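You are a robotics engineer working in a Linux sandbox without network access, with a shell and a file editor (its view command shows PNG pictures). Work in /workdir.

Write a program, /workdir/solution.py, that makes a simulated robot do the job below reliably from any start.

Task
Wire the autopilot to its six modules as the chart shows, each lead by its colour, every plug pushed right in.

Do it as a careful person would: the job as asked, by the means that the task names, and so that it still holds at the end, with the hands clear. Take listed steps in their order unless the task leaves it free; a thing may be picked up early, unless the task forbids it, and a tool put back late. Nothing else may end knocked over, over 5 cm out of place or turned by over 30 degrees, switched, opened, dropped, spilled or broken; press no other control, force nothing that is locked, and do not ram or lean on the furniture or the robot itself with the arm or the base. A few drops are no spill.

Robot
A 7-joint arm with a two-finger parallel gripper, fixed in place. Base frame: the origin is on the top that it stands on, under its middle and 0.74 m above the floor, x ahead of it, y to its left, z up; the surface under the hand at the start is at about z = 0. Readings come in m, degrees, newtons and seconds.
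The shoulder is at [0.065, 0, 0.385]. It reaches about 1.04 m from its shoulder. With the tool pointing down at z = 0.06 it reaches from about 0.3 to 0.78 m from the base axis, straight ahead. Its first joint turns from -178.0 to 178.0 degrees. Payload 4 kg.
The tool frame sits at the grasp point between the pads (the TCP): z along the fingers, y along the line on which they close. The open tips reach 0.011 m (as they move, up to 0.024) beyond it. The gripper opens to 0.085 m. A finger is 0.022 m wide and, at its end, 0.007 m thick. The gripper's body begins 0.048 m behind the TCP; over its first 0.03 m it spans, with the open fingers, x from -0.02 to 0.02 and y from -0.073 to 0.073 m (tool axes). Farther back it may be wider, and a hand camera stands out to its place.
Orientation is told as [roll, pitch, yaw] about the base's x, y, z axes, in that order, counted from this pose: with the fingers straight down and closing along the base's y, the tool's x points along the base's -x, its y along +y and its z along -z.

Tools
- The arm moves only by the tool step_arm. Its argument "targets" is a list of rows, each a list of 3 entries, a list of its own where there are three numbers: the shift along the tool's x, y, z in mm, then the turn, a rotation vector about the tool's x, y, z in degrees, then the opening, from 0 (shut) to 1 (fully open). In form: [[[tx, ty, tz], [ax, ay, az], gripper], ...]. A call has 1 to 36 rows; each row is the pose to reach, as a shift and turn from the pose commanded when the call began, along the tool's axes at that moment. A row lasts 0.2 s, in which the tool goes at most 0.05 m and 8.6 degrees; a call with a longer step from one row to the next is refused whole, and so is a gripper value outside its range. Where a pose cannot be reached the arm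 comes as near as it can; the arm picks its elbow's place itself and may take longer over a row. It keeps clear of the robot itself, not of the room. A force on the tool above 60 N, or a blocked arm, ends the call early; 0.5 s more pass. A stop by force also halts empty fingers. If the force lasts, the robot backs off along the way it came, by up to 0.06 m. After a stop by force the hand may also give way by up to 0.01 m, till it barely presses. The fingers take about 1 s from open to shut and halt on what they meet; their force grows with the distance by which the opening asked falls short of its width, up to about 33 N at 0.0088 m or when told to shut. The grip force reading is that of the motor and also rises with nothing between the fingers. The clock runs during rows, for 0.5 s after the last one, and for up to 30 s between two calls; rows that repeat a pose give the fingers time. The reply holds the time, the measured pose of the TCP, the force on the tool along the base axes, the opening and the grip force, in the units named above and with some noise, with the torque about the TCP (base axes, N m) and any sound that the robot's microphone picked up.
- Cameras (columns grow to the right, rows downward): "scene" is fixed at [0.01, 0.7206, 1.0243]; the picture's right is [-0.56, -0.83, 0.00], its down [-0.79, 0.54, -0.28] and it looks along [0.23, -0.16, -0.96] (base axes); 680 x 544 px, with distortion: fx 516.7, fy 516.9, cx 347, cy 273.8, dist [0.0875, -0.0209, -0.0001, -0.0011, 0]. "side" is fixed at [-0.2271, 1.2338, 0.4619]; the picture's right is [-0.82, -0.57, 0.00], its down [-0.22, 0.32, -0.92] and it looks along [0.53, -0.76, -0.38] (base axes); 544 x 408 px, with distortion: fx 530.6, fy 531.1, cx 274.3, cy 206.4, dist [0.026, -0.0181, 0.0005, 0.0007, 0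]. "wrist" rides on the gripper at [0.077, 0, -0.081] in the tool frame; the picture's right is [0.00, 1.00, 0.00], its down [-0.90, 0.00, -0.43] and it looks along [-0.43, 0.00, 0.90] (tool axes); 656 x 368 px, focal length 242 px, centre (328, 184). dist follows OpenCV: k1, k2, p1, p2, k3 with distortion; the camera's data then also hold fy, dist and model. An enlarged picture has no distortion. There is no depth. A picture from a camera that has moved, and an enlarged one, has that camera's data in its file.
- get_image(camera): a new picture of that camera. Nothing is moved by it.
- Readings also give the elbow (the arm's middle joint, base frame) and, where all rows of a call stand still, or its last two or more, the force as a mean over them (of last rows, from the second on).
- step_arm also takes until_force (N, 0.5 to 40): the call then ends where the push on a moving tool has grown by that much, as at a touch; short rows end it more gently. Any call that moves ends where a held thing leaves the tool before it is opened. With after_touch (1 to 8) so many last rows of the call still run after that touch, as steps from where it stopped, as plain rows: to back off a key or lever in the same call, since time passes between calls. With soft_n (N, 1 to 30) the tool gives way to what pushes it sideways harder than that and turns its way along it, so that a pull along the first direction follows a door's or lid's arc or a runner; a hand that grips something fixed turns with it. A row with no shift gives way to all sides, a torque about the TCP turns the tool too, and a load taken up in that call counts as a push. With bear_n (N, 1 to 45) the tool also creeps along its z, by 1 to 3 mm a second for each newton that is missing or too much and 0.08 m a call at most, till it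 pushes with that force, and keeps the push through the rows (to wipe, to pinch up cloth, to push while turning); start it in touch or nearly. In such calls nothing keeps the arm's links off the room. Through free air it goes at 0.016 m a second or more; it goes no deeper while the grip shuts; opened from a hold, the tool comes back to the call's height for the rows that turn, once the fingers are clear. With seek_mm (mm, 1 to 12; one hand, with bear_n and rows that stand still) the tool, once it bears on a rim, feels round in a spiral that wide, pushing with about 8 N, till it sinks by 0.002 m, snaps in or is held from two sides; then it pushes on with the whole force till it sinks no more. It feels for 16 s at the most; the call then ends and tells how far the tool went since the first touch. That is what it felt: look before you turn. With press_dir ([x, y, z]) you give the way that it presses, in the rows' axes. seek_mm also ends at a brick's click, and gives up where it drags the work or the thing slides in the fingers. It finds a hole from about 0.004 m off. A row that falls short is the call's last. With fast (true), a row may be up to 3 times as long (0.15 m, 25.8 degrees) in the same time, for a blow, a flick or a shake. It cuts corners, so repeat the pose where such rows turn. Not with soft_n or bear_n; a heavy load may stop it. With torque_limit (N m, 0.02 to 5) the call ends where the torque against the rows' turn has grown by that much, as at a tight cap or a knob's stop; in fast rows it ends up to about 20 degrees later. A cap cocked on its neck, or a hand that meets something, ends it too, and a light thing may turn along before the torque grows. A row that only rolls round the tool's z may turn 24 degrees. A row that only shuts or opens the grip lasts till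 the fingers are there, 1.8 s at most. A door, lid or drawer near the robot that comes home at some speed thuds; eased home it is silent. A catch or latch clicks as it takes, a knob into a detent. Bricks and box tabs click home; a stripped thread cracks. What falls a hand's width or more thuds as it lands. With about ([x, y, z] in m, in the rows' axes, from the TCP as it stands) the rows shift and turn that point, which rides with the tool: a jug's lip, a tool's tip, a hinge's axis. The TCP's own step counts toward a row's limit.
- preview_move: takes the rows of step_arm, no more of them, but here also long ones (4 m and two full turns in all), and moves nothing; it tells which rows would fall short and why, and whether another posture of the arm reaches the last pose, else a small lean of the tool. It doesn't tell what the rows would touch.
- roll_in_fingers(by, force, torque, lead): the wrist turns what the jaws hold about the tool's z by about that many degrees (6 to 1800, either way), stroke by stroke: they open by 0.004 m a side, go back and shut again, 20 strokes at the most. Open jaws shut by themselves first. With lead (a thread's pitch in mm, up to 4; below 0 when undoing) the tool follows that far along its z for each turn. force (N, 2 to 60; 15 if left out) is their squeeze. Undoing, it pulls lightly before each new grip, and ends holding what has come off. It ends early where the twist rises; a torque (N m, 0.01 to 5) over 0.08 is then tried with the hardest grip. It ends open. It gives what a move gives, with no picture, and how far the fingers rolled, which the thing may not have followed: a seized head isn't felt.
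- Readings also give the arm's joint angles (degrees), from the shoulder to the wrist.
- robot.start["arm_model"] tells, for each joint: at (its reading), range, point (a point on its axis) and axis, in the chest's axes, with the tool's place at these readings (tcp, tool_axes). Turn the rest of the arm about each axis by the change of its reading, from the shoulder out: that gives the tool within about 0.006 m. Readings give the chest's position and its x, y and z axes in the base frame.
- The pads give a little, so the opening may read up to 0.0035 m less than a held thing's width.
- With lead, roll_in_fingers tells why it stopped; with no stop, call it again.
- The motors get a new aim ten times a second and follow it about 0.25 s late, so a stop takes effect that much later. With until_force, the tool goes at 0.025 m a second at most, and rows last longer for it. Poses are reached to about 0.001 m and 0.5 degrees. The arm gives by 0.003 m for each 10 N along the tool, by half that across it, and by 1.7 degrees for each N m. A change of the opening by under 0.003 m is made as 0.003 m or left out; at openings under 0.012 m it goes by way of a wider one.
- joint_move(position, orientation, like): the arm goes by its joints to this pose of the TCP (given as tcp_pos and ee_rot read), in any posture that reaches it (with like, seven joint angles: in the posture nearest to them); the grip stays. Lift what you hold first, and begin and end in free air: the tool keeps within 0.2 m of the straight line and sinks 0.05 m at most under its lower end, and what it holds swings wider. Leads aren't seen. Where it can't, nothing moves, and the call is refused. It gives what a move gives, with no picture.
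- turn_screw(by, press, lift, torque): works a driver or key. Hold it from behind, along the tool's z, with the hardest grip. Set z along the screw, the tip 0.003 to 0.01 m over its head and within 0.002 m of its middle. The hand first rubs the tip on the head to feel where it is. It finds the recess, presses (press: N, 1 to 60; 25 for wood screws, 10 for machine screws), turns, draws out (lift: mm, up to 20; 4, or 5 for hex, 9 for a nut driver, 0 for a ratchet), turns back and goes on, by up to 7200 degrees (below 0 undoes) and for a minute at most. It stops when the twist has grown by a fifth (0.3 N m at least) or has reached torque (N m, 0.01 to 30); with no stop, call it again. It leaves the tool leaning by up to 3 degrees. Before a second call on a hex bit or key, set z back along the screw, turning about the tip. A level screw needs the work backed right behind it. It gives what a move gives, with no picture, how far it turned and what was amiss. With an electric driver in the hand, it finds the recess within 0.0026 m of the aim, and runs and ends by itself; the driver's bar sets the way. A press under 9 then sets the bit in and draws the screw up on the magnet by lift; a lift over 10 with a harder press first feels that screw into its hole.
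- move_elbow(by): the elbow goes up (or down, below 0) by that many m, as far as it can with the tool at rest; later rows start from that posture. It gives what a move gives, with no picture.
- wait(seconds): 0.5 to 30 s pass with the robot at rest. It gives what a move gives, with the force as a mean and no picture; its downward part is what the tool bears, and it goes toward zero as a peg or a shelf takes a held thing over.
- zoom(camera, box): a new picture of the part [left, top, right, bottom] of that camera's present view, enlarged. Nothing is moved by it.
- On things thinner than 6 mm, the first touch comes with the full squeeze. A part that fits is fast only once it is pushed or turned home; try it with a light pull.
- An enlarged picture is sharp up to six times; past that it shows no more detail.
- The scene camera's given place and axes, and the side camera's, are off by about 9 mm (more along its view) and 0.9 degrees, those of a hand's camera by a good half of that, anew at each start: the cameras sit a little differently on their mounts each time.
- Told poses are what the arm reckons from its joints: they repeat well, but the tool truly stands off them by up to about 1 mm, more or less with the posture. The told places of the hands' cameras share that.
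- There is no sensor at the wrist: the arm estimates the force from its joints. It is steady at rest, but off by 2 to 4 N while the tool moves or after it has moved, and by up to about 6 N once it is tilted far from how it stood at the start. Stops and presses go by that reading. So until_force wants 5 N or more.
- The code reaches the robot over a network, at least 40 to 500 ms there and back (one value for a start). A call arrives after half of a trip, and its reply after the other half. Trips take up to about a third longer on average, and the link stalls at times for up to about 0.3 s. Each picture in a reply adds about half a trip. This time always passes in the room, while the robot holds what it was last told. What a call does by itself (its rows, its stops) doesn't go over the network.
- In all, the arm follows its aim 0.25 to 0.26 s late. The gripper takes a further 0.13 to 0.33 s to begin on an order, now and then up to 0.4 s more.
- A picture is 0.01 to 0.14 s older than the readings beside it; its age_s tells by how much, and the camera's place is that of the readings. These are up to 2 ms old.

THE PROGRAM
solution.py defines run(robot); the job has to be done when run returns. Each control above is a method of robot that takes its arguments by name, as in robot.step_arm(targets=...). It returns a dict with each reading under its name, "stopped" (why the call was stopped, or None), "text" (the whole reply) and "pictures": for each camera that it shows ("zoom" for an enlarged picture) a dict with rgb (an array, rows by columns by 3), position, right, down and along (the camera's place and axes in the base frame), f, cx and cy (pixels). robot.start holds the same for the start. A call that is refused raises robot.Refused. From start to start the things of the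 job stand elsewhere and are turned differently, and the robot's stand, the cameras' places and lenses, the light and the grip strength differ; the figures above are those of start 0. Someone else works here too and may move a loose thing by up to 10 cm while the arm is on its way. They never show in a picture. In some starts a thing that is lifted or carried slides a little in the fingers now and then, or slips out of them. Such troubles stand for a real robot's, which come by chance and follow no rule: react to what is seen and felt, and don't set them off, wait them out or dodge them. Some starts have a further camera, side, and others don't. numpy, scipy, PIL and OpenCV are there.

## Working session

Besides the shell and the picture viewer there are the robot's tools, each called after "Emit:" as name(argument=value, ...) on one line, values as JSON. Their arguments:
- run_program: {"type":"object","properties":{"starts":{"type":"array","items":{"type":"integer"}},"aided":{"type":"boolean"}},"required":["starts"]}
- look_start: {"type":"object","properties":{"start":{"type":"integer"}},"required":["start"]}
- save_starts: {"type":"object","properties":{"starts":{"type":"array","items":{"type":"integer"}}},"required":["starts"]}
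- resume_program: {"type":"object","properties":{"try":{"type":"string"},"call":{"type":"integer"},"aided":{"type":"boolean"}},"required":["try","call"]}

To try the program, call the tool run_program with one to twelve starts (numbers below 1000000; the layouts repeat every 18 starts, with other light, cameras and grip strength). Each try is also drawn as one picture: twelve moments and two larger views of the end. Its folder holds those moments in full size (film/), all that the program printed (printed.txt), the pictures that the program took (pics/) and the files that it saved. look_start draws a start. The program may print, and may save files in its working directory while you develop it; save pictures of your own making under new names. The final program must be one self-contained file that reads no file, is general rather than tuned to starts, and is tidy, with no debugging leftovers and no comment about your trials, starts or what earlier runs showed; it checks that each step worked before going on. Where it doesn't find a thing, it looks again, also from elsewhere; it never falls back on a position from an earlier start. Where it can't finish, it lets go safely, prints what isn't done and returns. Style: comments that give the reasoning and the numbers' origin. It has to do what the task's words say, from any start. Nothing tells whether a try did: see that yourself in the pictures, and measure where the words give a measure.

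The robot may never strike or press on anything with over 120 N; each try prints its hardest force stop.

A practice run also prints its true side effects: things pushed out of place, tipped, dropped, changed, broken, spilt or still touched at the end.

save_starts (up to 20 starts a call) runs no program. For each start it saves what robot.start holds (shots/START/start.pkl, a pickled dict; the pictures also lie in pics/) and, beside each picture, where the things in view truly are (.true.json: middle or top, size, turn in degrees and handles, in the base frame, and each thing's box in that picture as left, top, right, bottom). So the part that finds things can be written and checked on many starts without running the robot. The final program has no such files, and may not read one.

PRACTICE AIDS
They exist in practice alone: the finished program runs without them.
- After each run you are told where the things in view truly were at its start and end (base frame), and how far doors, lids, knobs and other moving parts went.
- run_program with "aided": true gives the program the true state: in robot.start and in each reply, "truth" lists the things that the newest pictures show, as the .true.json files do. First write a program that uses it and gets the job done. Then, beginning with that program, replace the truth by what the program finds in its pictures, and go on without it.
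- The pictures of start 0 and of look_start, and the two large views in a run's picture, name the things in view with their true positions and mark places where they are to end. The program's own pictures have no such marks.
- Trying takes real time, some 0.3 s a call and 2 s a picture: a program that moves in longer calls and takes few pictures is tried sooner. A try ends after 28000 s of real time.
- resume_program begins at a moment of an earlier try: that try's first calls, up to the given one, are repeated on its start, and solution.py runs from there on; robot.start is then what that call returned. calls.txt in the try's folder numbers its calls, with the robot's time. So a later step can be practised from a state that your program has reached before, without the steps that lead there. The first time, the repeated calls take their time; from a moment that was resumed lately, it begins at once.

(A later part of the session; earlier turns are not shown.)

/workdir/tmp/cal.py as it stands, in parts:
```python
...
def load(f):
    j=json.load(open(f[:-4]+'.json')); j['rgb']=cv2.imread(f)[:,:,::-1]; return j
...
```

```bash
cd /workdir && sed -n 420,900p src/e_job.py
```

```text
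                for back, height in ((170, HANGING), (170, 225), (120, 185), (60, 135), (18, 95))]
        self.arm.go(path[0], pace=30.0)
        self.arm.go(*path[1:], end, pace=14.0)

    def bring_lead(self, name):
        """Carry a whole lead to a port so that its far end comes to lie behind the plate."""
        # To the socket's inner side neither fingers nor cable hide it from the camera. The
        # slant keeps the far plug on the mat, which is too short for the lead straight behind.
        self.drape(self.socket(name).shifted(-7 - self.held.place[0], 24 * inward(name), 80), -20 * inward(name))

    def lay_out(self, name):
        """Carry a whole lead to lie along the strip of mat behind the plate."""
        self.drape(self.over_rig(-125, -130 * inward(name), 80.0, -90 * inward(name)), 0.0)

    def bring_end(self, name, other):
        """Carry the free end of a lead so that the slack ends up behind the plug."""
        here, socket, anchor = self.arm.pose, self.socket(name), self.socket(other).at([-20, 0, 0])
        # Of the 212 mm of cable, the more is to spare, the longer the straight run-up.
        spare = 200.0 - np.linalg.norm(socket.at([-20, 0, 0]) - anchor)
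        run_up = socket.at([-NOSE_TIP - 25.0 - 0.6 * spare, 0, 0])
        self.arm.go(self.above(here.place + 0.03 * (anchor - here.place), here.heading, 25.0),
                    self.above(here.place + 0.08 * (anchor - here.place), here.heading, LOW),
                    self.above(here.place + 0.4 * (run_up - here.place), socket.heading, LOW),
                    self.above(run_up, socket.heading, LOW),
                    self.aimed(name, IN_SIGHT), pace=18.0)

    def check_grip(self):
        """Look how the plug sits in the fingers now."""
        view = self.eye.zoom((self.arm.pose * self.held).at([3, 0, 0]), 70)
        hand = self.eye.hand(view)
        plug, support = fit_held_plug(view, hand * self.held)
        now = hand.inverse() * plug
        log("held", "w", self.arm.width, pr(self.held), "->", pr(now), support)  # DBG
        dump("held", view=vd(view), hand=pd(hand), held=pd(self.held), plug=pd(plug))  # DBG
        if self.arm.width < 12.0:
            raise Trouble("the plug has slipped out")
        roll, pitch, _ = now.rotvec
        # Farther back, or pitched more, the fingers would meet the socket before the plug is home.
        if not 1.5 < now.place[0] < 11.0 or abs(pitch) > 10.0:
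            raise Trouble("the plug has slid in the fingers")
        # Smaller angles than these are within the picture's error.
        self.held = Pose(now.place, turn([roll * (abs(roll) > 5.0), pitch * (abs(pitch) > 4.5), 0.0]))

    def check_socket(self, name):
        """Look where the socket is now: the plate is loose, and creeps under the pushes."""
        here = self.arm.commanded
        for aside in (0.0, 8.0, -8.0):
            if aside:
                self.arm.go(here.shifted(y=aside))
            view = self.eye.zoom(self.socket(name).place, 110)
            shifts = {other: view.on_level(pixel, self.level) - self.socket(other).place
                      for other, pixel in sightings(view, self.rig, 7.0).items()}
            dump("aim", view=vd(view), name=name, rig=pd(self.rig))  # DBG
            log("   shifts", name, {k: (v @ self.socket(name).axes)[:2] for k, v in shifts.items()})  # DBG
            if shifts:
                shift = shifts.get(name, np.median(list(shifts.values()), 0))
                self.rig = Pose(self.rig.place + shift, self.rig.axes)
                return True
        return False

    def push(self, name, pitch):
        """Push the held plug home. Only the latch's click counts as proof."""
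        arm, way = self.arm, self.socket(name).axes[:, 0]
        def report(*a): log("push", name, *a, pr(self.socket(name).inverse() * arm.pose * self.held.shifted(NOSE_TIP)), arm.force @ self.socket(name).axes, arm.width)  # DBG
        arm.go(self.aimed(name, [-9, 0, min(0.7 * self.nose(name)[2], 28.0)]),
               self.aimed(name, [-5, 0, 5], pitch), pace=12.0)
        arm.go(self.aimed(name, [-3, 0, 0], pitch), pace=4.0)
        clicked = arm.bear([arm.commanded] * 3, way, bear_n=PUSH, seek_mm=5)
        report("seek", pitch, clicked)  # DBG
        # A plug that has wedged part way in comes free when it is rocked.
        for pitch in (-2.5, -5.5, 1.5, -8.5):
            if clicked or self.nose(name)[0] < 2.0 or arm.width < 12.0:
                break
            rows = arm.rows([self.aimed(name, self.nose(name), pitch)], 5.0)
            clicked = arm.bear(rows + rows[-1:] * 10, way, bear_n=PUSH)
            report("rock", pitch, clicked)  # DBG
        return clicked

    def draw_back(self, name):
        """Take the held plug out of a socket; even the latch lets go at about 8 N."""
        _, y, z = nose = self.nose(name)
        self.arm.move(self.aimed(name, nose, -1.0), self.aimed(name, [-14, y, z]), pace=2.0, until_force=20)
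        if self.nose(name)[0] > 0.0:
            raise Trouble("the plug is stuck in " + name)
        self.arm.go(self.aimed(name, IN_SIGHT), pace=18.0)

    def insert(self, name, trust_rig):
        # In feeling for the hole the hand gives way and tips nose down by some 4 degrees,
        # which would wedge the plug, so it starts that much up.
        for pitch in (-4.5, -7.0, -2.0):
            self.check_grip()
            if not self.check_socket(name) and not trust_rig:
                raise Trouble("the socket is not to be seen")
            if self.push(name, pitch):
                return
            self.draw_back(name)
        raise Trouble("the plug does not click into " + name)

    def connect(self, name, other, trust_rig):
        """Put a plug into one socket; `other` is the one for the lead's other end."""
        colour, alone = self.wiring[name], other not in self.seated
        plug = self.locate(colour, 2 if alone else 1)
        if self.begun(other, plug):
            name = other
        if self.begun(name, plug):
            self.pick(plug)
            self.draw_back(name)
        else:
            take = self.way_to_take(plug)
            take(plug)
            if take != self.pick:
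                if self.held is None:
                    self.lying[colour] = plug.upright
                elif alone:
                    self.lay_out(name)
                raise Trouble("the plug lies awkwardly, so it is laid afresh first")
            if alone:
                self.bring_lead(name)
            else:
                self.bring_end(name, other)
        self.insert(name, trust_rig)
        self.seated.add(name)
        self.let_go()
        if alone:
            self.lying[colour] = self.parking(colour)

    def wire(self, name, other):
        for attempt in range(8):
            if name in self.seated:
                break
            try:
                # After a mishap the rig has just been found again, so a hidden socket is no bar.
                self.connect(name, other, trust_rig=attempt > 0)
            except (Trouble, self.robot.Refused) as trouble:
                print("%s: %s" % (name, trouble))
                log("TROUBLE", name, trouble)  # DBG
                self.put_down(self.wiring[name], other not in self.seated)
                self.find_rig()
                dump("trouble", view=vd(self.eye.look()), name=name, rig=pd(self.rig))  # DBG
        return name in self.seated

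    def leads(self):
        """Pairs of port and module. Those far apart come first: their cables lie flat and
        out of the way, while near pairs leave a wide loop on the plate."""
        pairs = [(port, module) for port in PORTS for module in MODULES
                 if self.wiring[port] == self.wiring[module]]
        return sorted(pairs, key=lambda pair: -np.linalg.norm(SOCKETS[pair[0]].place - SOCKETS[pair[1]].place))

    def inspect(self):
        """Measure each plug again, as a snagged cable may have drawn it out."""
        plugs = {}
        # Round the plate: along the left modules, the ports and the right modules.
        for name in sorted(self.seated, key=lambda name: -bearing(SOCKETS[name].place)):
            home = self.home(name)
            plug = self.measure(self.wiring[name], home)
            log("inspect", name, plug and pr(home.inverse() * plug))  # DBG
            if plug is not None:
                plugs[name] = plug
                continue
            # It is either hidden by cables or gone; then its socket shows empty.
            self.travel(self.above(home.place, home.heading, 80.0))
            if find_socket(self.eye.zoom(home.place, 110), self.socket(name), 7.0) is not None:
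                self.seated.remove(name)
        if plugs:
            # What they have in common is the plate's creep.
            creep = np.median([plug.place - self.home(name).place for name, plug in plugs.items()], 0)
            self.rig = Pose(self.rig.place + creep * [1, 1, 0], self.rig.axes)
        for name, plug in plugs.items():
            # The measurements scatter by 0.5 mm.
            if self.home(name).local(plug.place)[0] < -1.3:
                self.seated.remove(name)
                self.lying[self.wiring[name]] = plug
        log("depths", [self.home(name).local(plug.place)[0] for name, plug in plugs.items()], len(self.seated))  # DBG

    def wire_all(self):
        for _ in range(3):
            for port, module in self.leads():
                if self.wire(port, module):
                    self.wire(module, port)
            self.inspect()
            if len(self.seated) == len(SOCKETS):
                break
        self.travel(self.over_rig(10, 0, 200.0))


def run(robot):
    job = Job(robot)
    hook(job)  # DBG
    try:
        job.find_rig()
        job.wiring = job.read_wiring()
        job.wire_all()
    except (Trouble, robot.Refused) as trouble:
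        print("Giving up:", trouble)
        job.let_go()
    missing = [name for name in SOCKETS if name not in job.seated]
    print("Not plugged in: " + ", ".join(missing) if missing else "All twelve plugs are home.")
```

```bash
cd /workdir && cat src/c_plug.py src/d_chart.py && cat build.sh dev/dbg.py dev/sum.py dev/rolls.py dev/model.py dev/e21.py dev/vt.py
```

```text
# ------------------------------------------------------------------ plugs

# A plug's frame: the middle of its body, x out of the nose, z through the flat side.
# Its sizes are triangulated from wrist pictures.
BODY = vec(10.0, 7.0, 5.0)      # half sizes; the edges are rounded by 0.8 mm
NOSE = vec(3.5, 4.5, 2.0)
NOSE_TIP = BODY[0] + 2 * NOSE[0]
BOOT = ((-10.0, 3.2), (-16.0, 2.0))   # x and radius at both ends of the cable's cone
WHOLE = LEFT, RIGHT, ENDS, METAL, CONE = range(5)   # the parts of its outline
SHELL = LEFT, RIGHT, ENDS


def underside(plug):
    """The height of a plug's lowest point."""
    return plug.place[2] - abs(plug.axes[2]) @ (BODY - 0.8) - 0.8


def plug_edges():
    """Points on a plug's edges: place, direction, the two faces there, rounding, part."""
    rows, unit = [], np.eye(3)
    for middle, half, rounding in ((0.0, BODY, 0.8), (BODY[0] + NOSE[0], NOSE, 0.2)):
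        for along, (i, j) in enumerate(((1, 2), (0, 2), (0, 1))):
            for a, b in itertools.product((unit[i], -unit[i]), (unit[j], -unit[j])):
                if middle and a[0] < 0:
                    continue
                part = METAL if middle else ENDS if along else LEFT if a[1] > 0 else RIGHT
                for s in np.linspace(-1, 1, max(2, int(half[along] * 0.8))) * (half[along] - 1.2):
                    place = middle * unit[0] + (a + b) * (half - rounding) + s * unit[along]
                    rows.append([*place, *unit[along], *a, *b, rounding, part])
    for x, radius in np.linspace(*BOOT, 9)[1::2]:
        rows += [[x, 0, 0, side, 0, 0, 0, 0, 0, 0, 0, 0, radius, CONE] for side in (1, -1)]
    rows = np.array(rows)
    return rows[:, 0:3], rows[:, 3:6], rows[:, 6:9], rows[:, 9:12], rows[:, 12], rows[:, 13]


PLUG_EDGES = plug_edges()


def silhouette(eye_point):
    """The plug's outline as seen from a point of its frame: places, directions, parts."""
    place, along, face_a, face_b, rounding, part = PLUG_EDGES
    sight = eye_point - place
    normal = np.cross(along, sight)
    normal /= np.linalg.norm(normal, axis=1, keepdims=True)
    normal[(normal * (face_a + face_b)).sum(1) < 0] *= -1
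    rim = ((normal * face_a).sum(1) > -0.02) & ((normal * face_b).sum(1) > -0.02)
    place = place + rounding[:, None] * normal
    # The body hides what lies behind it, and gives no contrast to the cone before it.
    ends = (np.array([-BODY, BODY])[:, None] - place) / (sight + 1e-9)
    enter, leave = ends.min(0).max(1), ends.max(0).min(1)
    covered = (enter < leave) & np.where(part == METAL, leave > 0, part == CONE)
    keep = rim & ~covered
    return place[keep], along[keep], part[keep]


def edge_field(rgb, blur, pixels_per_mm):
    """Edges as vectors of doubled angle, of length near 1 however strong the edge is.

    Logarithms make an edge in the hand's shadow count like one in the light.
    """
    sigma = max(0.7, blur * pixels_per_mm)
    image = cv2.GaussianBlur(np.log(rgb + 15), (0, 0), sigma)
    gx, gy = (cv2.Sobel(image, cv2.CV_32F, *order, ksize=1) * sigma for order in ((1, 0), (0, 1)))
    xx, yy, xy = (gx * gx).sum(2), (gy * gy).sum(2), (gx * gy).sum(2)
    nearby = cv2.dilate(xx + yy, np.ones((int(4 * sigma) | 1,) * 2))
    # The 0.1 is about a step of 7 % in brightness: fainter edges count for less.
    return np.dstack([xx - yy, 2 * xy]) / (nearby + 0.1 ** 2)[..., None]


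def edge_support(view, field, places, axes, outline):
    """For many poses at once, the edge strength at each point of the plug's outline."""
    points = places[:, None] + outline[0] @ axes.transpose(0, 2, 1)
    uv = view.project(points)
    d = view.project(points + outline[1] @ axes.transpose(0, 2, 1)) - uv
    edges = cv2.remap(field, np.clip(uv, -1e4, 1e4).astype(np.float32), None, cv2.INTER_LINEAR)
    dx, dy = d[..., 0], d[..., 1]
    across = edges[..., 0] * (dy * dy - dx * dx) - edges[..., 1] * 2 * dx * dy
    return across / (dx * dx + dy * dy + 1e-9)


def fit_plug(views, guess, spread, blurs):
    """The plug pose near a guess whose outline lies best on the pictures' edges.

    `spread` tells how far off the guess may be, in mm along and degrees about its own
    axes. Random poses are drawn and narrowed round the best, on ever sharper edges.
    """
    random = np.random.default_rng(0)
    spread = np.array(spread, float)
    views = [view.around(guess.place, 40.0) for view in views]
    mean, cover, pose = np.zeros(6), np.eye(6), guess
    for blur in blurs:
        fields = [edge_field(view.rgb, blur, view.pixels_per_mm(guess.place)) for view in views]
        cover = cover + np.diag(np.minimum(vec(1, 1, 1, 4, 4, 4) * blur / spread, 1) ** 2) / 4
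        for _ in range(6):
            draws = random.multivariate_normal(mean, cover, 500)
            places = guess.at(draws[:, :3] * spread[:3])
            axes = guess.axes @ turn(draws[:, 3:] * spread[3:])
            support = np.mean([edge_support(view, field, places, axes,
                                            silhouette(pose.local(view.camera.place))).mean(1)
                               for view, field in zip(views, fields)], 0)
            # A slight pull to the guess decides whatever the pictures leave open.
            best = draws[np.argsort(0.01 * (draws ** 2).sum(1) - support)[:50]]
            mean, cover = best.mean(0), 0.8 * np.cov(best.T) + 0.2 * cover
            pose = guess * Pose(mean[:3] * spread[:3], turn(mean[3:] * spread[3:]))
    return pose


def likeness(view, plug, colour, blur, parts=WHOLE):
    """From 0 to 1, how surely the picture shows a plug of that colour in that pose.

    Its body has to have the colour, and every part of its outline has to lie on an edge.
    """
    view = view.around(plug.place, 40.0)
    field = edge_field(view.rgb, blur, view.pixels_per_mm(plug.place))
    outline = silhouette(plug.local(view.camera.place))
    support = edge_support(view, field, plug.place[None], plug.axes[None], outline)[0]
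    means = [support[outline[2] == part].mean() for part in parts if part in outline[2]]
    body = view.sample(grid(plug, np.arange(-7, 8), np.arange(-4, 5)))
    return float(colour_map(body, colour).mean() * np.exp(np.log(np.clip(means, 0.02, 1)).mean()))


def spot_plugs(view, colour, points, free):
    """Plugs of a colour that lie flat or on a side: (likeness, pose), best first.

    `points` is a square grid at the height of their tops; `free` tells where one can be.
    """
    cell = points[0, 1, 0] - points[0, 0, 0]
    top = view.sample(points)
    field = edge_field(top, 1.3, 1 / cell)
    # Seen from above, a body is a rectangle of edges round a patch of its colour.
    places, directions, parts = silhouette(vec(0, 0, 1e4))
    headings, shapes = np.arange(0, 180, 12), []
    for heading in headings:
        pattern, axes = np.zeros((2, 25, 25), np.float32), attitude(heading)
        for place, (dx, dy, _) in zip(places[parts <= ENDS] @ axes.T, directions[parts <= ENDS] @ axes.T):
            i, j = np.rint(place[:2] / cell).astype(int) + 12
            pattern[:, j, i] += vec(dy * dy - dx * dx, -2 * dx * dy) / np.sum(parts <= ENDS)
        shapes.append(sum(cv2.filter2D(field[..., k], -1, pattern[k]) for k in (0, 1)))
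    patch = cv2.erode(cv2.blur(colour_map(top, colour), (3, 3)), np.ones((5, 5)))
    score = np.max(shapes, 0) * patch * view.shows(points, 10) * free
    found = []
    for _ in range(8):
        j, i = np.unravel_index(score.argmax(), score.shape)
        if score[j, i] < 0.15:
            break
        heading = headings[np.argmax([shape[j, i] for shape in shapes])]
        fits = []
        for roll, depth in ((0, BODY[2]), (90, 2 * BODY[2] - BODY[1])):
            for about in (0, 180):
                guess = Pose(points[j, i] - depth * UP, attitude(heading + about) @ turn([roll, 0, 0]))
                fit = fit_plug([view], guess, [2, 2, 1.5, 6, 6, 6], (1.0, 0.5))
                fits.append((likeness(view, fit, colour, 0.5), fit))
            if max(f[0] for f in fits) > 0.4:
                break
        found.append(max(fits, key=lambda f: f[0]))
        cv2.circle(score, (int(i), int(j)), int(14 / cell), 0.0, -1)
    return sorted(found, key=lambda f: -f[0])


def triangulate_plug(views, guess, colour, plugged):
    """A plug's pose from close pictures, or None unless two of them show it.

    One outline fits several poses, so the pictures are first fitted together, from several
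    starts. Then each is fitted by itself, so that a slight error in a camera's pose can't
    smear the outline, and the lines of sight give the place.
    """
    # A socket hides a plug's nose, and holds it level to within 4 degrees. A loose one
    # may be rolled, or be stood on its nose by a cable that arches up.
    parts, shifts, tilts, spread = (
        (SHELL, (0, -3, 3), [(0, 0)], [2.5, 2.5, 0.7, 2, 3, 3]) if plugged else
        (WHOLE, (0, -7, 7), [(0, 0), (90, 0), (0, 25), (45, 0), (-45, 0), (90, 25)], [3, 3, 4, 12, 10, 8]))
    best, fits = 0.0, []
    for shift, (roll, pitch) in itertools.product(shifts, tilts):
        start = guess * Pose([shift, 0, 0], turn([roll, 0, 0]))
        start = Pose(start.place, turn(pitch * guess.upright.axes[:, 1]) @ start.axes)
        rough = fit_plug(views, start, spread, (1.5, 0.8))
        fine = [(view, fit_plug([view], rough, [1.5, 1.5, 1.5, 5, 5, 5], (0.6, 0.3, 0.15))) for view in views]
        scores = [likeness(view, fit, colour, 0.3, parts) for view, fit in fine]
        second = sorted(scores)[-2]
        if second > best:
            best, fits = second, [pair for pair, score in zip(fine, scores) if score >= second]
        if best > 0.5:
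            break
    log("   likeness", best, shift, roll, pitch)  # DBG
    # A true fit scores 0.45 to 0.75 in each picture, less where cables cross a seated plug.
    # A loose one taken back to front or with the wrong side up scores up to 0.4.
    if best < (0.3 if plugged else 0.42):
        return None
    weights = []
    for view, fit in fits:
        ray = fit.place - view.camera.place
        # Along its ray a picture tells only by the plug's size, some thirty times less well.
        weights.append(np.eye(3) - 0.999 * np.outer(ray, ray) / (ray @ ray))
    place = np.linalg.solve(sum(weights), sum(w @ fit.place for w, (_, fit) in zip(weights, fits)))
    axes = Rotation.from_matrix([fit.axes for _, fit in fits]).mean().as_matrix()
    # A plug is the same either way up.
    return Pose(place, axes if axes[2, 2] >= 0 else axes * [1, -1, -1])


def fit_held_plug(view, expected):
    """A held plug's pose and the mean edge strength on it.

    The fingers fix its middle and its heading, and crowd its sides with edges of their
    own, so only the edges that run across it are used. One picture can't tell a shift
    along the plug from one along the fingers; it is taken to be the first.
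    """
    # x, z and the spans in y of: back below and beside the cone, back top, front top, nose.
    edges = [(-9.8, -4.8, (3.6, 5.6)), (-9.4, 4.9, (1, 3, 5)), (9.8, 4.8, (1, 3, 5)), (NOSE_TIP, 2, (2,))]
    places = np.array([(x, side * y, z) for x, z, ys in edges for y in ys for side in (1, -1)])
    outline = places, np.tile([0.0, 1.0, 0.0], (len(places), 1))
    view = view.around(expected.place, 40.0)
    field = edge_field(view.rgb, 0.4, view.pixels_per_mm(expected.place))
    shift, roll, pitch = (m.ravel() for m in np.meshgrid(
        np.arange(-10, 10.1, 0.25), np.arange(-24, 24.1, 1.5), np.arange(-24, 24.1, 3.0)))
    middles = expected.at(np.outer(shift, [1, 0, 0]))
    axes = expected.axes @ turn(np.c_[roll, pitch, 0 * roll])
    support = np.concatenate([edge_support(view, field, middles[part], axes[part], outline).mean(1)
                              for part in np.array_split(np.arange(len(shift)), 4)])
    # Where the picture leaves it open, the plug has stayed as it was.
    best = np.argmax(support - 0.01 * abs(shift) - 0.003 * abs(roll) - 0.008 * abs(pitch))
    return Pose(middles[best], axes[best]), float(support[best])


# ------------------------------------------------------------------ the chart

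# The sheet leans back behind the autopilot. Its frame: x up along it, y to the left.
CHART_FOOT = vec(174.0, 0.0, TABLE_Z)
CHART_LEAN, CHART_HALF_WIDTH, CHART_TOP = 27.0, 212.0, 245.0
# The drawing shows the rig from above, each module as a box of its own colour, and a
# 13 mm square in a lead's colour at each socket. Places are measured on the sheet.
CHART_BOXES = {"blue": (113, 155), "teal": (54, 157), "red": (170, -156), "green": (112, -157)}
CHART_SQUARES = {name: (206, 79 - 32.1 * k) for k, name in enumerate(PORTS)}
CHART_SQUARES.update({"GPS": (177, 119), "MODEM": (119, 120), "RANGE": (60, 122),
                      "RECEIVER": (162, -122), "ESC": (104, -123), "CAMERA": (45, -124)})
LEADS = ["red", "yellow", "green", "blue", "purple", "white"]


def chart_sheet(foot):
    return foot * Pose([0, 0, 0], turn([0, CHART_LEAN - 90, 0]))


# The drawing alone could pass for the rig; the rig with the chart behind it can't be mistaken.
SCENE_LOOKS = RIG_LOOKS + [(22, [(name, *CHART_FOOT + chart_sheet(Pose([6, 0, 0], np.eye(3))).at([x, y, 0]))
                                 for name, (x, y) in CHART_BOXES.items()])]


def find_chart(view, rig):
    """Where the chart's foot stands, by the best match of its coloured boxes."""
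    maps = {name: cv2.GaussianBlur(colour_map(view.rgb, name), (0, 0), 1.0) for name in CHART_BOXES}
    foot = rig.shifted(*CHART_FOOT)
    for step, count, degrees in ((10.0, 11, 4.0), (2.0, 5, 1.0)):
        shifts = grid(foot, *[step * np.arange(-count, count + 1)] * 2).reshape(-1, 1, 3)
        tried = []
        for heading in foot.heading + degrees * np.arange(-4, 5):
            sheet = chart_sheet(Pose([0, 0, 0], attitude(heading)))
            score = 0.0
            for name, (x, y) in CHART_BOXES.items():
                box = grid(sheet.shifted(x, y), np.linspace(-17, 17, 5), np.linspace(-25, 25, 6))
                score = score + view.sample(shifts + box.reshape(-1, 3), maps[name]).mean(1)
            tried.append((score.max(), Pose(shifts[score.argmax(), 0], attitude(heading))))
        foot = max(tried, key=lambda t: t[0])[1]
    return foot


def read_chart(view, foot):
    """The colour that belongs in each socket, or None if the chart can't be made out."""
    window, wiring = np.arange(-3, 4), {}
    for name, (x, y) in CHART_SQUARES.items():
        square = view.sample(grid(chart_sheet(foot).shifted(x, y), window, window))
        votes = {colour: colour_map(square, colour).mean() for colour in LEADS}
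        wiring[name] = max(votes, key=votes.get)
    # A misplaced sample would fall on the pale paper, and white would come up twice.
    once_each = all(sorted(wiring[name] for name in ends) == sorted(LEADS) for ends in (PORTS, MODULES))
    return wiring if once_each else None
#!/bin/bash
cd /workdir
if [ "$1" = final ]; then cat src/[a-z]_*.py | grep -v '# DBG$' > solution.py; else cat src/[a-z]_*.py dev/dbg.py "$@" > solution.py; fi
python3 -m py_compile solution.py && python3 -m pyflakes solution.py 2>/dev/null; wc -l solution.py


import pickle as _pk
_J=[None,0]
_LF=open('log.txt','w'); _CF=open('moves.txt','w')
def hook(job):
    _J[0]=job
    arm=job.arm; step=arm.step
    def logged(shifts,**o):
        p=arm.pose; t0=arm.reading['time_s']; ok=step(shifts,**o); r=arm.reading
        print('%6.1f %4.1fs %2d rows'%(r['time_s'],r['time_s']-t0,len(shifts)),'miss',arm.pose.place-shifts[-1].place,'at',arm.pose.place,'h %.1f t %.1f'%(arm.pose.heading,arm.pose.tilt),'F',arm.force,'w %.1f'%arm.width,'q',np.round(r['joint angles']).astype(int),r.get('heard',''),r['stopped'] or '',*[l for l in r['text'].split('\n') if not l.startswith(('time_s','tcp_pos','ee_rot','contact_f','wrist_t','grip_w','finger_f','joint a','elbow','chest','mean f','joints allow','heard'))],file=_CF,flush=True)
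        return ok
    arm.step=logged
def _f(a):
    if isinstance(a,(float,np.floating)): return '%.2f'%a
    if isinstance(a,(list,tuple)): return '['+', '.join(_f(x) for x in a)+']'
    if isinstance(a,dict): return '{'+', '.join(k+':'+_f(x) for k,x in a.items())+'}'
    return str(a)
def log(*a):
    r=_J[0].arm.reading
    print('%6.1f'%r['time_s'],*[_f(x) for x in a],file=_LF,flush=True)
def dump(name,/,**k):
    _J[1]+=1
    k['q']=_J[0].arm.reading['joint angles']; k['t']=_J[0].arm.reading['time_s']
    _pk.dump(k,open('d%03d_%s.pkl'%(_J[1],name),'wb'))
def vd(view):
    return dict(rgb=view.rgb.astype(np.uint8),told=(view.told.place,view.told.axes),cam=(view.camera.place,view.camera.axes),focal=view.focal,centre=view.centre)
def pd(p): return (p.place,p.axes)
def pr(p): return np.r_[p.place,Rotation.from_matrix(p.axes).as_rotvec(degrees=True)]
np.set_printoptions(precision=1,suppress=True,linewidth=200)
import re,glob,sys
for f in sorted(glob.glob('runs/%s/log.txt'%sys.argv[1])):
    L=open(f).read().split('\n'); print('==',f[5:-8],'seam',*[l[12:24] for l in L if ' seam ' in l],'pushes',sum(' push ' in l for l in L),'min held',min([l.split()[-1] for l in L if ' held ' in l] or [0]))
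    for l in L:
        if ' depths ' in l or 'TROUBLE' in l or (' push ' in l and 'False' in l) or l.endswith('None') or 'shifts' in l and '{}' in l: print('  ',l[:130])
        m=re.search(r'held w .*?\[([^\]]*)\] -> \[([^\]]*)\]',l)
        if m:
            a,b=([float(x) for x in g.split()] for g in m.groups())
            if abs(a[0]-b[0])>2.5 or abs(a[3]-b[3])>5 or abs(a[4]-b[4])>5: print('  ',l[:130])
import sys,re,glob,numpy as np
from scipy.spatial.transform import Rotation as R
for spec in sys.argv[1:]:
    run,col=spec.split(':')
    for f in sorted(glob.glob(f'/workdir/runs/{run}/log.txt')):
        print('==',f.split('/')[-2]); cur=None
        for l in open(f):
            if 'inspect' in l: break
            m=re.search(r' plug (\w+) \[(.*)\]',l)
            if m:
                cur=m.group(1)
                if cur!=col: continue
                v=np.array(m.group(2).split(),float); y,p,r=R.from_rotvec(v[3:],degrees=True).as_euler('ZYX',degrees=True)
                print(l[:7],'plug at',v[:3],'head %.0f pitch %.0f roll %.0f'%(y,p,r))
            elif cur==col and re.search('grip|held|TROUBLE|push',l): print('    ',l.rstrip()[:150])
MODEL={'point':[[0.06, 0.0, -0.1283], [0.0654, -0.0005, 0.0], [0.0797, 0.0919, 0.1886], [0.0814, 0.1843, 0.3777], [0.0525, 0.357, 0.2645], [0.0409, 0.445, 0.2067], [0.0408, 0.4451, 0.0393]],'tcp': [0.0408, 0.4452, -0.1028]}
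def resumed(robot,rig,error,opening):
    robot.start.setdefault('arm_model',MODEL)
    robot.start['pictures']=robot.get_image(camera='wrist')['pictures']
    job=Job(robot); hook(job); job.rig=job.bench=rig; job.eye.error=np.array(error,float); job.arm.opening=opening
    return job
WIRING={'TELEM':'red','MODEM':'red','RC IN':'yellow','RECEIVER':'yellow','CAM':'blue','CAMERA':'blue','I2C':'green','RANGE':'green','GPS port':'white','GPS':'white','MOTOR':'purple','ESC':'purple'}
def taken_up(robot,rig,error,chart,seated,opening=22):
    job=resumed(robot,Pose(rig[:3],attitude(rig[3])),error,opening)
    job.level=rig[2]; job.chart=job.rig.shifted(*chart,-27.8); job.calibrated=True; job.wiring=WIRING; job.seated=set(seated)
    return job
def run(robot):
    job=taken_up(robot,[283.1,508.6,30.7,2.2],[-0.2,-2.6,1.2,0.4,0.2,-0.1],(188,-16),['CAM','CAMERA','I2C','RANGE','RC IN','RECEIVER','GPS','GPS port'])
    arm=job.arm
    def pic(n): dump('x',view=vd(job.eye.zoom(arm.pose.at([5,0,-20]),130)),name=n,hand=pd(arm.pose))
    # far end first: rake twice
    guess=job.rig*Pose([116,319.6,-17],attitude(0))
    plug=job.measure('red',guess); print(pr(job.rig.inverse()*plug))
    job.rake_in(plug); pic('raked'); print(arm.reading['stopped'],arm.force)
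    job.let_go(); pic('up')
    job.lying['red']=plug.upright
    p2=job.locate('red',1); print('after rake',pr(job.rig.inverse()*p2),p2.tilt)
    guess=job.rig*Pose([-116.7,319.6,-17],attitude(180))
    job.lying['red']=guess
    plug=job.locate('red',1); print(pr(job.rig.inverse()*plug))
    job.rake_in(plug); pic('raked'); print(arm.reading['stopped'],arm.force)
    job.let_go(); pic('up')
    job.lying['red']=plug.upright
    p2=job.locate('red',1); print('after rake',pr(job.rig.inverse()*p2),p2.tilt,(p2.inverse()*job.gripping(p2)).tilt)
    job.pick(p2); arm.move(arm.pose.shifted(z=40),pace=10); print(arm.width); pic('picked')
# vt.py run t0 t1 [kinds]: montage of the dumps in a time span
exec(open('/workdir/dev/off.py').read())
ims=[]
for spec in sys.argv[1:]:
  run,t0,t1,*kinds=spec.split(':')
  for f in sorted(glob.glob(f'/workdir/runs/{run}/d*.pkl')):
    if kinds and not any(k in f.split('/')[-1] for k in kinds): continue
    d=L(f)
    if not float(t0)<=d['t']<=float(t1): continue
    for x in (d['views'] if 'views' in d else [d['view']]):
        v=mkview(x); im=np.ascontiguousarray((255*(v.rgb[:,:,::-1]/255)**0.7).astype('u1'))
        if 'plug' in d: draw(v,Pose(*d['plug']),im=im)
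        cv2.putText(im,f.split('runs/')[-1][:-4]+' t%.0f '%d['t']+str(d.get('name','')),(4,20),0,.7,(255,0,255),2)
        ims.append(cv2.resize(im,(492,276),interpolation=cv2.INTER_AREA))
mont(ims,'/workdir/tmp/m.png',3); print(len(ims))
```

```bash
cd /workdir && ls; ls -d runs/* 2>/dev/null | tail -20; find . -maxdepth 2 -name '041_*' | head; python3 dev/sum.py '041_*'
```

```text
__pycache__
build.sh
dev
pics
runs
shots
solution.py
src
start0
tmp
runs/029_start109
runs/029_start111
runs/029_start112
runs/030_start0
runs/031_start0
runs/032_start0
runs/033_start0
runs/034_start0
runs/035_start0
runs/036_start0
runs/037_start0
runs/038_start0
runs/039_start0
runs/040_start0
runs/041_start113
runs/041_start116
runs/041_start123
runs/041_start124
runs/041_start125
runs/041_start126
./runs/041_start123
./runs/041_start126
./runs/041_start124
./runs/041_start113
./runs/041_start116
./runs/041_start125
== 041_start113 seam [-0.5  0. ]  pushes 12 min held 0.45
    407.2 TROUBLE TELEM the plug lies awkwardly, so it is laid afresh first
    669.7 depths [0.86, 0.85, 0.83, 0.35, 0.27, -0.01, -0.25, 1.25, 0.33, -0.00, 0.06, 0.39] 12
== 041_start116 seam [ 0.4 -0. ]  pushes 12 min held 0.40
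    141.2 TROUBLE I2C the plug lies awkwardly, so it is laid afresh first
    227.2 TROUBLE RANGE the plug lies awkwardly, so it is laid afresh first
    248.9 TROUBLE RANGE the plug lies awkwardly, so it is laid afresh first
    278.3 TROUBLE RANGE there is no room for the fingers beside the plug
    306.7 TROUBLE RANGE the plug lies awkwardly, so it is laid afresh first
    738.5 depths [0.12, 0.72, 1.12, 0.10, 0.25, 0.19, -0.33, 1.14, 0.01, 0.37, 0.65, 0.58] 12
== 041_start123 seam [-0.3 -0. ]  pushes 12 min held 0.46
    394.0 TROUBLE TELEM the plug lies awkwardly, so it is laid afresh first
    505.8 TROUBLE TELEM the plug lies awkwardly, so it is laid afresh first
    535.8 TROUBLE TELEM the plug lies awkwardly, so it is laid afresh first
    571.1 TROUBLE TELEM the plug lies awkwardly, so it is laid afresh first
    681.0 TROUBLE MODEM the plug lies awkwardly, so it is laid afresh first
    703.9 TROUBLE MODEM the plug lies awkwardly, so it is laid afresh first
    734.0 TROUBLE MODEM the plug lies awkwardly, so it is laid afresh first
    759.5 TROUBLE MODEM the plug lies awkwardly, so it is laid afresh first
    791.2 TROUBLE MODEM the plug lies awkwardly, so it is laid afresh first
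    816.8 TROUBLE MODEM the plug lies awkwardly, so it is laid afresh first
    855.8 held w 14.30 [  4.4  -0.  -26.9  -0.3   0.    0. ] -> [  8.2   0.  -26.9  -1.8  -3.    0. ] 0.57
   1012.3 depths [3.77, 0.13, 1.76, -0.28, 0.15, -0.20, -0.38, 0.49, 0.78, 0.67, 1.22, 0.16] 12
== 041_start124 seam [ 0.1 -0. ]  pushes 17 min held 0.42
    395.2 TROUBLE TELEM the fingers did not close on the cable
    441.3 TROUBLE TELEM the plug lies awkwardly, so it is laid afresh first
    539.7 push MODEM seek -4.50 False [ 2.4 -5.9  4.5  0.8 -4.4  0. ] [-2.6 -0.4  0.5] 14.10
    543.5 push MODEM rock -2.50 False [ 2.5 -6.4  3.2 -0.1 -2.2 -0.1] [-1.8 -0.6 -1. ] 14.10
    547.2 push MODEM rock -5.50 False [ 2.6 -6.2  3.5  0.4 -5.4 -0.2] [-3.  -1.1 -0.5] 14.10
    551.0 push MODEM rock 1.50 False [ 2.7 -6.3  3.7 -0.3  1.1  0. ] [-3.1 -1.4  1.1] 14.10
    555.0 push MODEM rock -8.50 False [ 2.9 -5.9  4.8  0.1 -8.3 -0.1] [-5.3  0.4  0.7] 14.10
    614.2 held w 14.10 [  4.5   0.  -21.6   9.9  -1.4   0. ] -> [  4.5  -0.  -21.6   2.4  -1.4  -0.1] 0.68
    740.1 depths [0.29, 0.36, -0.23, 0.03, 0.43, -0.56, -0.03, 1.20, 1.21, 0.09, 0.08, 0.12] 12
== 041_start125 seam [0.3 0. ] [  pushes 12 min held 0.41
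    416.5 TROUBLE TELEM the plug lies awkwardly, so it is laid afresh first
    677.2 depths [0.02, 0.44, 0.51, -0.02, 0.31, 0.02, -0.15, 0.92, 0.67, 0.02, 0.43, 0.71] 12
== 041_start126 seam [-0.4  0. ]  pushes 12 min held 0.44
    424.1 TROUBLE TELEM the plug lies awkwardly, so it is laid afresh first
    694.0 depths [0.14, 0.44, 0.51, 0.01, -0.08, 0.00, 0.45, 1.09, 0.06, -0.00, 0.33, 0.45] 12
```

```bash
cd /workdir && ls dev shots | head -80; ls shots/0 shots/0/pics; python3 - <<'E'
import json
d=json.load(open('/workdir/shots/0/pics/000_scene.true.json')) if __import__('os').path.exists('/workdir/shots/0/pics/000_scene.true.json') else None
print(json.dumps(d)[:2500])
E
cat dev/off.py; python3 dev/rolls.py '041_start116:green' '041_start124:red' '041_start113:red' '041_start125:red' '041_start126:red'
```

```text
dev:
base.py
dbg.py
drop.py
e1.py
e10.py
e2.py
e20.py
e21.py
e22.py
e23.py
e24.py
e25.py
e26.py
e3.py
e4.py
e5.py
e6.py
e7.py
e8.py
e9.py
geo.py
model.py
mont.py
off.py
pushes.py
rolls.py
sum.py
va.py
vt.py

shots:
0
1
10
11
12
13
14
15
16
17
18
19
2
20
21
22
23
24
25
26
27
28
29
3
30
31
32
33
34
35
36
37
38
39
4
40
41
42
43
44
45
46
47
48
49
5
50
51
shots/0:
pics
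start.pkl

shots/0/pics:
000_scene.json
000_scene.png
000_scene.true.json
000_side.json
000_side.png
000_side.true.json
000_wrist.json
000_wrist.png
000_wrist.true.json
{"time_s": 0.0, "things": [{"name": "red signal lead", "centre": [0.272, 0.828, 0.011], "corners": [[0.17, 0.825, 0.014], [0.17, 0.825, 0.014], [0.374, 0.832, 0.014], [0.374, 0.832, 0.014]], "top_z": 0.014, "box": [197, 287, 253, 371]}, {"name": "red plug", "centre": [0.391, 0.833, 0.014], "size": [0.014, 0.01, 0.027], "yaw": 92.0, "tilt": 90, "foot_top_z": [0.009, 0.019], "box": [187, 274, 199, 289]}, {"name": "red plug", "centre": [0.152, 0.825, 0.014], "size": [0.014, 0.01, 0.027], "yaw": 92.0, "tilt": 90, "foot_top_z": [0.009, 0.019], "box": [251, 370, 264, 386]}, {"name": "yellow signal lead", "centre": [0.291, 0.294, 0.011], "corners": [[0.189, 0.291, 0.014], [0.189, 0.291, 0.014], [0.393, 0.298, 0.014], [0.393, 0.298, 0.014]], "top_z": 0.014, "box": [409, 147, 469, 218]}, {"name": "yellow plug", "centre": [0.41, 0.298, 0.014], "size": [0.014, 0.01, 0.027], "yaw": 92.0, "tilt": 90, "foot_top_z": [0.009, 0.019], "box": [399, 135, 411, 148]}, {"name": "yellow plug", "centre": [0.171, 0.29, 0.014], "size": [0.014, 0.01, 0.027], "yaw": 92.0, "tilt": 90, "foot_top_z": [0.009, 0.019], "box": [467, 218, 480, 231]}, {"name": "blue signal lead", "centre": [0.275, 0.723, 0.011], "corners": [[0.173, 0.72, 0.014], [0.173, 0.72, 0.014], [0.377, 0.728, 0.014], [0.377, 0.728, 0.014]], "top_z": 0.014, "box": [241, 259, 298, 339]}, {"name": "blue plug", "centre": [0.395, 0.728, 0.014], "size": [0.014, 0.01, 0.027], "yaw": 92.0, "tilt": 90, "foot_top_z": [0.009, 0.019], "box": [231, 245, 243, 259]}, {"name": "blue plug", "centre": [0.156, 0.72, 0.014], "size": [0.014, 0.01, 0.027], "yaw": 92.0, "tilt": 90, "foot_top_z":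 [0.009, 0.019], "box": [297, 338, 309, 354]}, {"name": "green signal lead", "centre": [0.294, 0.189, 0.011], "corners": [[0.193, 0.186, 0.014], [0.193, 0.186, 0.014], [0.396, 0.193, 0.014], [0.396, 0.193, 0.014]], "top_z": 0.014, "box": [448, 120, 508, 191]}, {"name": "green plug", "centre": [0.414, 0.193, 0.014], "size": [0.014, 0.01, 0.027], "yaw": 92.0, "tilt": 90, "foot_top_z": [0.009, 0.019], "box": [437, 109, 449, 122]}, {"name": "green plug", "centre": [0.175, 0.185, 0.014], "size": [0.014, 0.01, 0.027], "yaw": 92.0, "tilt": 90, "foot_top_z": [0.009, 0.019], "box": [507, 190, 520, 204]}, {"name": "white signal lead", "centre": [0.292, 0.242, 0.011], "corners": [[0.191, 0.239, 0.014], [0.191, 0.239, 0.014], [0.395, 0.246, 0.014], [0.395, 0.246, 0.014]], "top_z": 0.014, "box": [428, 134, 489, 205]}, {"name": "white plug", "centre": [0.412, 0.246, 
import pickle,json,time,sys,glob
sys.path.insert(0,'/workdir/dev'); from mont import mont
exec(''.join(open(f).read() for f in sorted(glob.glob('/workdir/src/[a-z]_*.py'))))
np.set_printoptions(precision=2,suppress=True,linewidth=200)
def mkview(d):
    v=View.__new__(View); v.rgb=d['rgb'].astype('f'); v.told=Pose(*d['told']); v.camera=Pose(*d['cam']); v.focal=d['focal']; v.centre=d['centre']; v.dist=None; return v
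def L(f): return pickle.load(open(f,'rb'))
def draw(v,pose,gamma=1,col=(255,0,255),im=None):
    if im is None: im=np.ascontiguousarray((255*(v.rgb[:,:,::-1]/255)**gamma).astype('u1'))
    for p in v.project(pose.at(silhouette(pose.local(v.camera.place))[0])): cv2.circle(im,tuple(int(round(x*16)) for x in p),20,col,-1,cv2.LINE_AA,4)
    return im
def pr(p): return np.r_[p.place,Rotation.from_matrix(p.axes).as_rotvec(degrees=True)]
def truerig(s):
    t={}
    for f in glob.glob(f'shots/{s}/pics/*.true.json'):
        for o in json.load(open(f))['things']: t[o['name']]=o
    for a,b in (('blue','yellow'),('red','green'),('purple','white')):
        if a+' signal lead' in t and b+' signal lead' in t:
            A,B=(1000*np.array(t[c+' signal lead']['centre']) for c in (a,b))
            return Pose([*((A+B)/2)[:2],30.6],attitude(bearing(A-B)-90))
== 041_start116
 120.8  plug at [-116.5 -320.3  -17.7] head 180 pitch 0 roll 0
      127.3 grip 2.10 lean 11.00 [ 21.9  -0.8 -21.2 -10.5  -1.2   0.2] [-1.4  1.5  4.3]
      141.2 TROUBLE I2C the plug lies awkwardly, so it is laid afresh first
 167.6  plug at [-132.6   57.1  -16.9] head 76 pitch -0 roll 0
      174.9 grip 14.10 lean 0.23 [  4.8  -0.  -20.3   0.2  -0.3   0.1] [ 0.4 -0.4 -0.7]
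      186.7 held w 14.10 [  4.8  -0.  -20.3   0.2  -0.3   0. ] -> [  4.6  -0.  -20.4   0.2  -0.3   0. ] 0.63
      195.6 push I2C seek -4.50 True [ 7.4 -0.1 -0.8 -0.8  1.  -0. ] [-9.2 -0.2  0.3] 14.10
 207.0  plug at [-111.    71.1  -13.8] head 124 pitch 6 roll -90
      227.2 TROUBLE RANGE the plug lies awkwardly, so it is laid afresh first
 242.6  plug at [-109.8   71.9  -13.1] head 126 pitch 6 roll -79
      248.9 grip 2.10 lean 0.00 [ 21.9   0.4 -23.8 -78.4   5.1   4.2] [-0.9  0.9  4.5]
      248.9 TROUBLE RANGE the plug lies awkwardly, so it is laid afresh first
 271.1  plug at [-129.6   69.7  -13.5] head 146 pitch 6 roll 32
      278.3 TROUBLE RANGE there is no room for the fingers beside the plug
 300.6  plug at [-129.5   69.3  -13.5] head 146 pitch 6 roll 32
      306.7 grip 2.10 lean 0.00 [ 21.8  -0.5 -23.5  32.    5.7  -1.3] [-0.   1.   4.9]
      306.7 TROUBLE RANGE the plug lies awkwardly, so it is laid afresh first
 328.2  plug at [-129.    73.8  -15.1] head 152 pitch 7 roll 4
      334.8 grip 14.10 lean 7.91 [  4.8  -0.2 -19.8  -0.2  -0.1  -0.1] [-0.1  0.3 -0.6]
      338.6 held w 14.10 [  4.8  -0.  -19.8  -0.2  -0.1   0. ] -> [  4.6  -0.  -19.8  -0.2   2.9  -0. ] 0.64
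      346.5 push RANGE seek -4.50 True [ 7.1 -0.4  0.1  0.5 -0.3 -0.6] [-8.5  0.3 -1.1] 14.10
 674.2  plug at [-64.8 108.4   0. ] head 90 pitch -0 roll 1
== 041_start124
 387.1  plug at [-117.9  319.9  -16.6] head 180 pitch 0 roll -1
      395.2 grip 0.00 lean 20.50 [ 21.6   0.1 -22.1  19.7  -2.8  -0. ] [ 0.6 -2.8  7. ]
      395.2 TROUBLE TELEM the fingers did not close on the cable
 419.7  plug at [-121.4  329.9  -15.1] head -171 pitch -7 roll -18
      427.3 grip 1.60 lean 23.00 [ 21.5  -1.  -19.4   4.2 -13.2  -3.4] [-0.6 -4.2  5.4]
      441.3 TROUBLE TELEM the plug lies awkwardly, so it is laid afresh first
 469.1  plug at [-130.8  -64.3  -16.9] head -71 pitch 0 roll 0
      475.8 grip 14.10 lean 0.15 [  5.1   0.1 -20.1   0.1   0.1  -0.1] [1.2 0.5 3.3]
      488.0 held w 14.10 [  5.1   0.  -20.1   0.1   0.1   0. ] -> [  5.6  -0.  -20.1   0.1   3.1   0. ] 0.53
      498.6 push TELEM seek -4.50 True [ 7.1 -0.6  0.3 -0.2 -1.4  0.5] [-7.6 -0.7  3.4] 14.10
 510.5  plug at [-129.4  -11.   -13.4] head -128 pitch 4 roll 28
      517.3 grip 14.10 lean 28.04 [  5.2   0.2 -23.6   0.1   0.1  -0.3] [-0.4  1.   4.7]
      524.6 held w 14.10 [  5.2   0.  -23.6   0.1   0.1   0. ] -> [  6.7   0.  -23.6  -1.4  -2.9  -0. ] 0.61
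      539.7 push MODEM seek -4.50 False [ 2.4 -5.9  4.5  0.8 -4.4  0. ] [-2.6 -0.4  0.5] 14.10
      543.5 push MODEM rock -2.50 False [ 2.5 -6.4  3.2 -0.1 -2.2 -0.1] [-1.8 -0.6 -1. ] 14.10
      547.2 push MODEM rock -5.50 False [ 2.6 -6.2  3.5  0.4 -5.4 -0.2] [-3.  -1.1 -0.5] 14.10
      551.0 push MODEM rock 1.50 False [ 2.7 -6.3  3.7 -0.3  1.1  0. ] [-3.1 -1.4  1.1] 14.10
      555.0 push MODEM rock -8.50 False [ 2.9 -5.9  4.8  0.1 -8.3 -0.1] [-5.3  0.4  0.7] 14.10
      559.1 held w 14.10 [  6.7   0.  -23.6  -0.   -0.    0. ] -> [  6.2   0.  -23.7  -0.   -0.    0. ] 0.69
      569.2 push MODEM seek -7.00 True [ 8.4  0.  -0.7  1.2 -4.4  0.4] [-8.4  0.3  3.3] 14.10
== 041_start113
 386.2  plug at [-117.3  320.2  -16.7] head 180 pitch 1 roll -0
      393.1 grip 2.10 lean 11.00 [ 21.5  -0.3 -20.9  10.4  -1.3   0. ] [-0.7 -1.4  3. ]
      407.2 TROUBLE TELEM the plug lies awkwardly, so it is laid afresh first
 434.7  plug at [-138.3  -76.1  -16.8] head -88 pitch 1 roll 0
      442.0 grip 14.10 lean 0.53 [  4.9  -0.5 -19.8   0.   -0.1  -0.1] [-1.2  1.7  0.6]
      454.7 held w 14.10 [  4.9  -0.  -19.8   0.   -0.1   0. ] -> [  5.4  -0.  -19.8   0.   -0.1   0. ] 0.61
      464.1 push TELEM seek -4.50 True [ 7.5  0.4  0.3 -0.2 -1.1  0.5] [-8.   0.   1.7] 14.10
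 476.1  plug at [-137.5   -8.5  -15.7] head -152 pitch 8 roll -0
      482.8 grip 14.10 lean 7.87 [  5.5  -0.  -19.9   0.1  -0.1   0.1] [-0.1  0.4  1.2]
      489.1 held w 14.10 [  5.5  -0.  -19.9   0.1  -0.1   0. ] -> [  5.    0.  -19.9  -1.4  -0.1  -0. ] 0.75
      499.2 push MODEM seek -4.50 True [ 6.6 -0.1  0.2  1.3 -0.7 -0. ] [-7.8  1.1  2.1] 14.10
== 041_start125
 392.1  plug at [-117.6  320.5  -17.5] head 179 pitch 0 roll -0
      399.6 grip 1.60 lean 19.00 [ 22.   -0.2 -22.2  18.7  -2.6  -0.2] [-0.1 -3.1  2.3]
      416.5 TROUBLE TELEM the plug lies awkwardly, so it is laid afresh first
 438.2  plug at [-170.8  -62.4  -25.1] head -101 pitch 4 roll 0
      445.6 grip 14.10 lean 4.24 [  5.    0.8 -21.3  -0.2   0.1   0.1] [-0.2 -0.3  3.3]
      458.6 held w 14.10 [  5.    0.  -21.3  -0.2   0.1   0. ] -> [  6.   -0.  -21.4  -0.2   0.1  -0. ] 0.65
      470.9 push TELEM seek -4.50 True [ 7.4 -0.1 -0.1 -0.5 -0.1  0.6] [-7.6 -0.5  0.2] 14.10
 482.9  plug at [-128.3  -19.1  -16. ] head -148 pitch 8 roll -0
      489.7 grip 14.10 lean 8.13 [  5.    0.2 -20.6   0.1   0.1   0. ] [-2.  -0.8 -0.5]
      496.1 held w 14.10 [  5.    0.  -20.6   0.1   0.1   0. ] -> [  6.   -0.  -20.6  -1.4   0.1   0. ] 0.74
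      507.6 push MODEM seek -4.50 True [ 8.7  0.4 -0.8  1.   2.   0.3] [-8.9  0.9 -0.4] 14.10
== 041_start126
 399.4  plug at [-117.3  319.8  -17.1] head -179 pitch 0 roll -0
      407.1 grip 2.00 lean 20.00 [ 22.2   0.2 -22.3  19.   -3.1   0.2] [-1.6 -3.7  4.4]
      424.1 TROUBLE TELEM the plug lies awkwardly, so it is laid afresh first
 455.1  plug at [-171.8  -60.8  -25.5] head -100 pitch 4 roll 0
      462.2 grip 13.90 lean 4.02 [  5.3   0.4 -21.6   0.1   0.   -0.1] [-1.6  0.1  0.4]
      475.1 held w 13.90 [  5.3   0.  -21.6   0.1   0.    0. ] -> [  6.   -0.  -21.6   0.1   0.   -0. ] 0.65
      484.7 push TELEM seek -4.50 True [ 8.6 -0.1 -1.4 -0.8 -0.1 -0.1] [-8.6 -0.1  0.1] 13.90
 498.1  plug at [-129.4  -14.6  -15.4] head -148 pitch 8 roll -0
      505.3 grip 13.90 lean 8.36 [  4.5   0.4 -21.    0.    0.2  -0. ] [-0.6 -0.3 -0.4]
      511.6 held w 13.90 [  4.5   0.  -21.    0.    0.2   0. ] -> [  4.3  -0.  -21.    0.    0.2  -0. ] 0.61
      522.2 push MODEM seek -4.50 True [ 7.   0.4 -0.   1.2  1.5  0.2] [-8.7  2.4  0.5] 13.90
```

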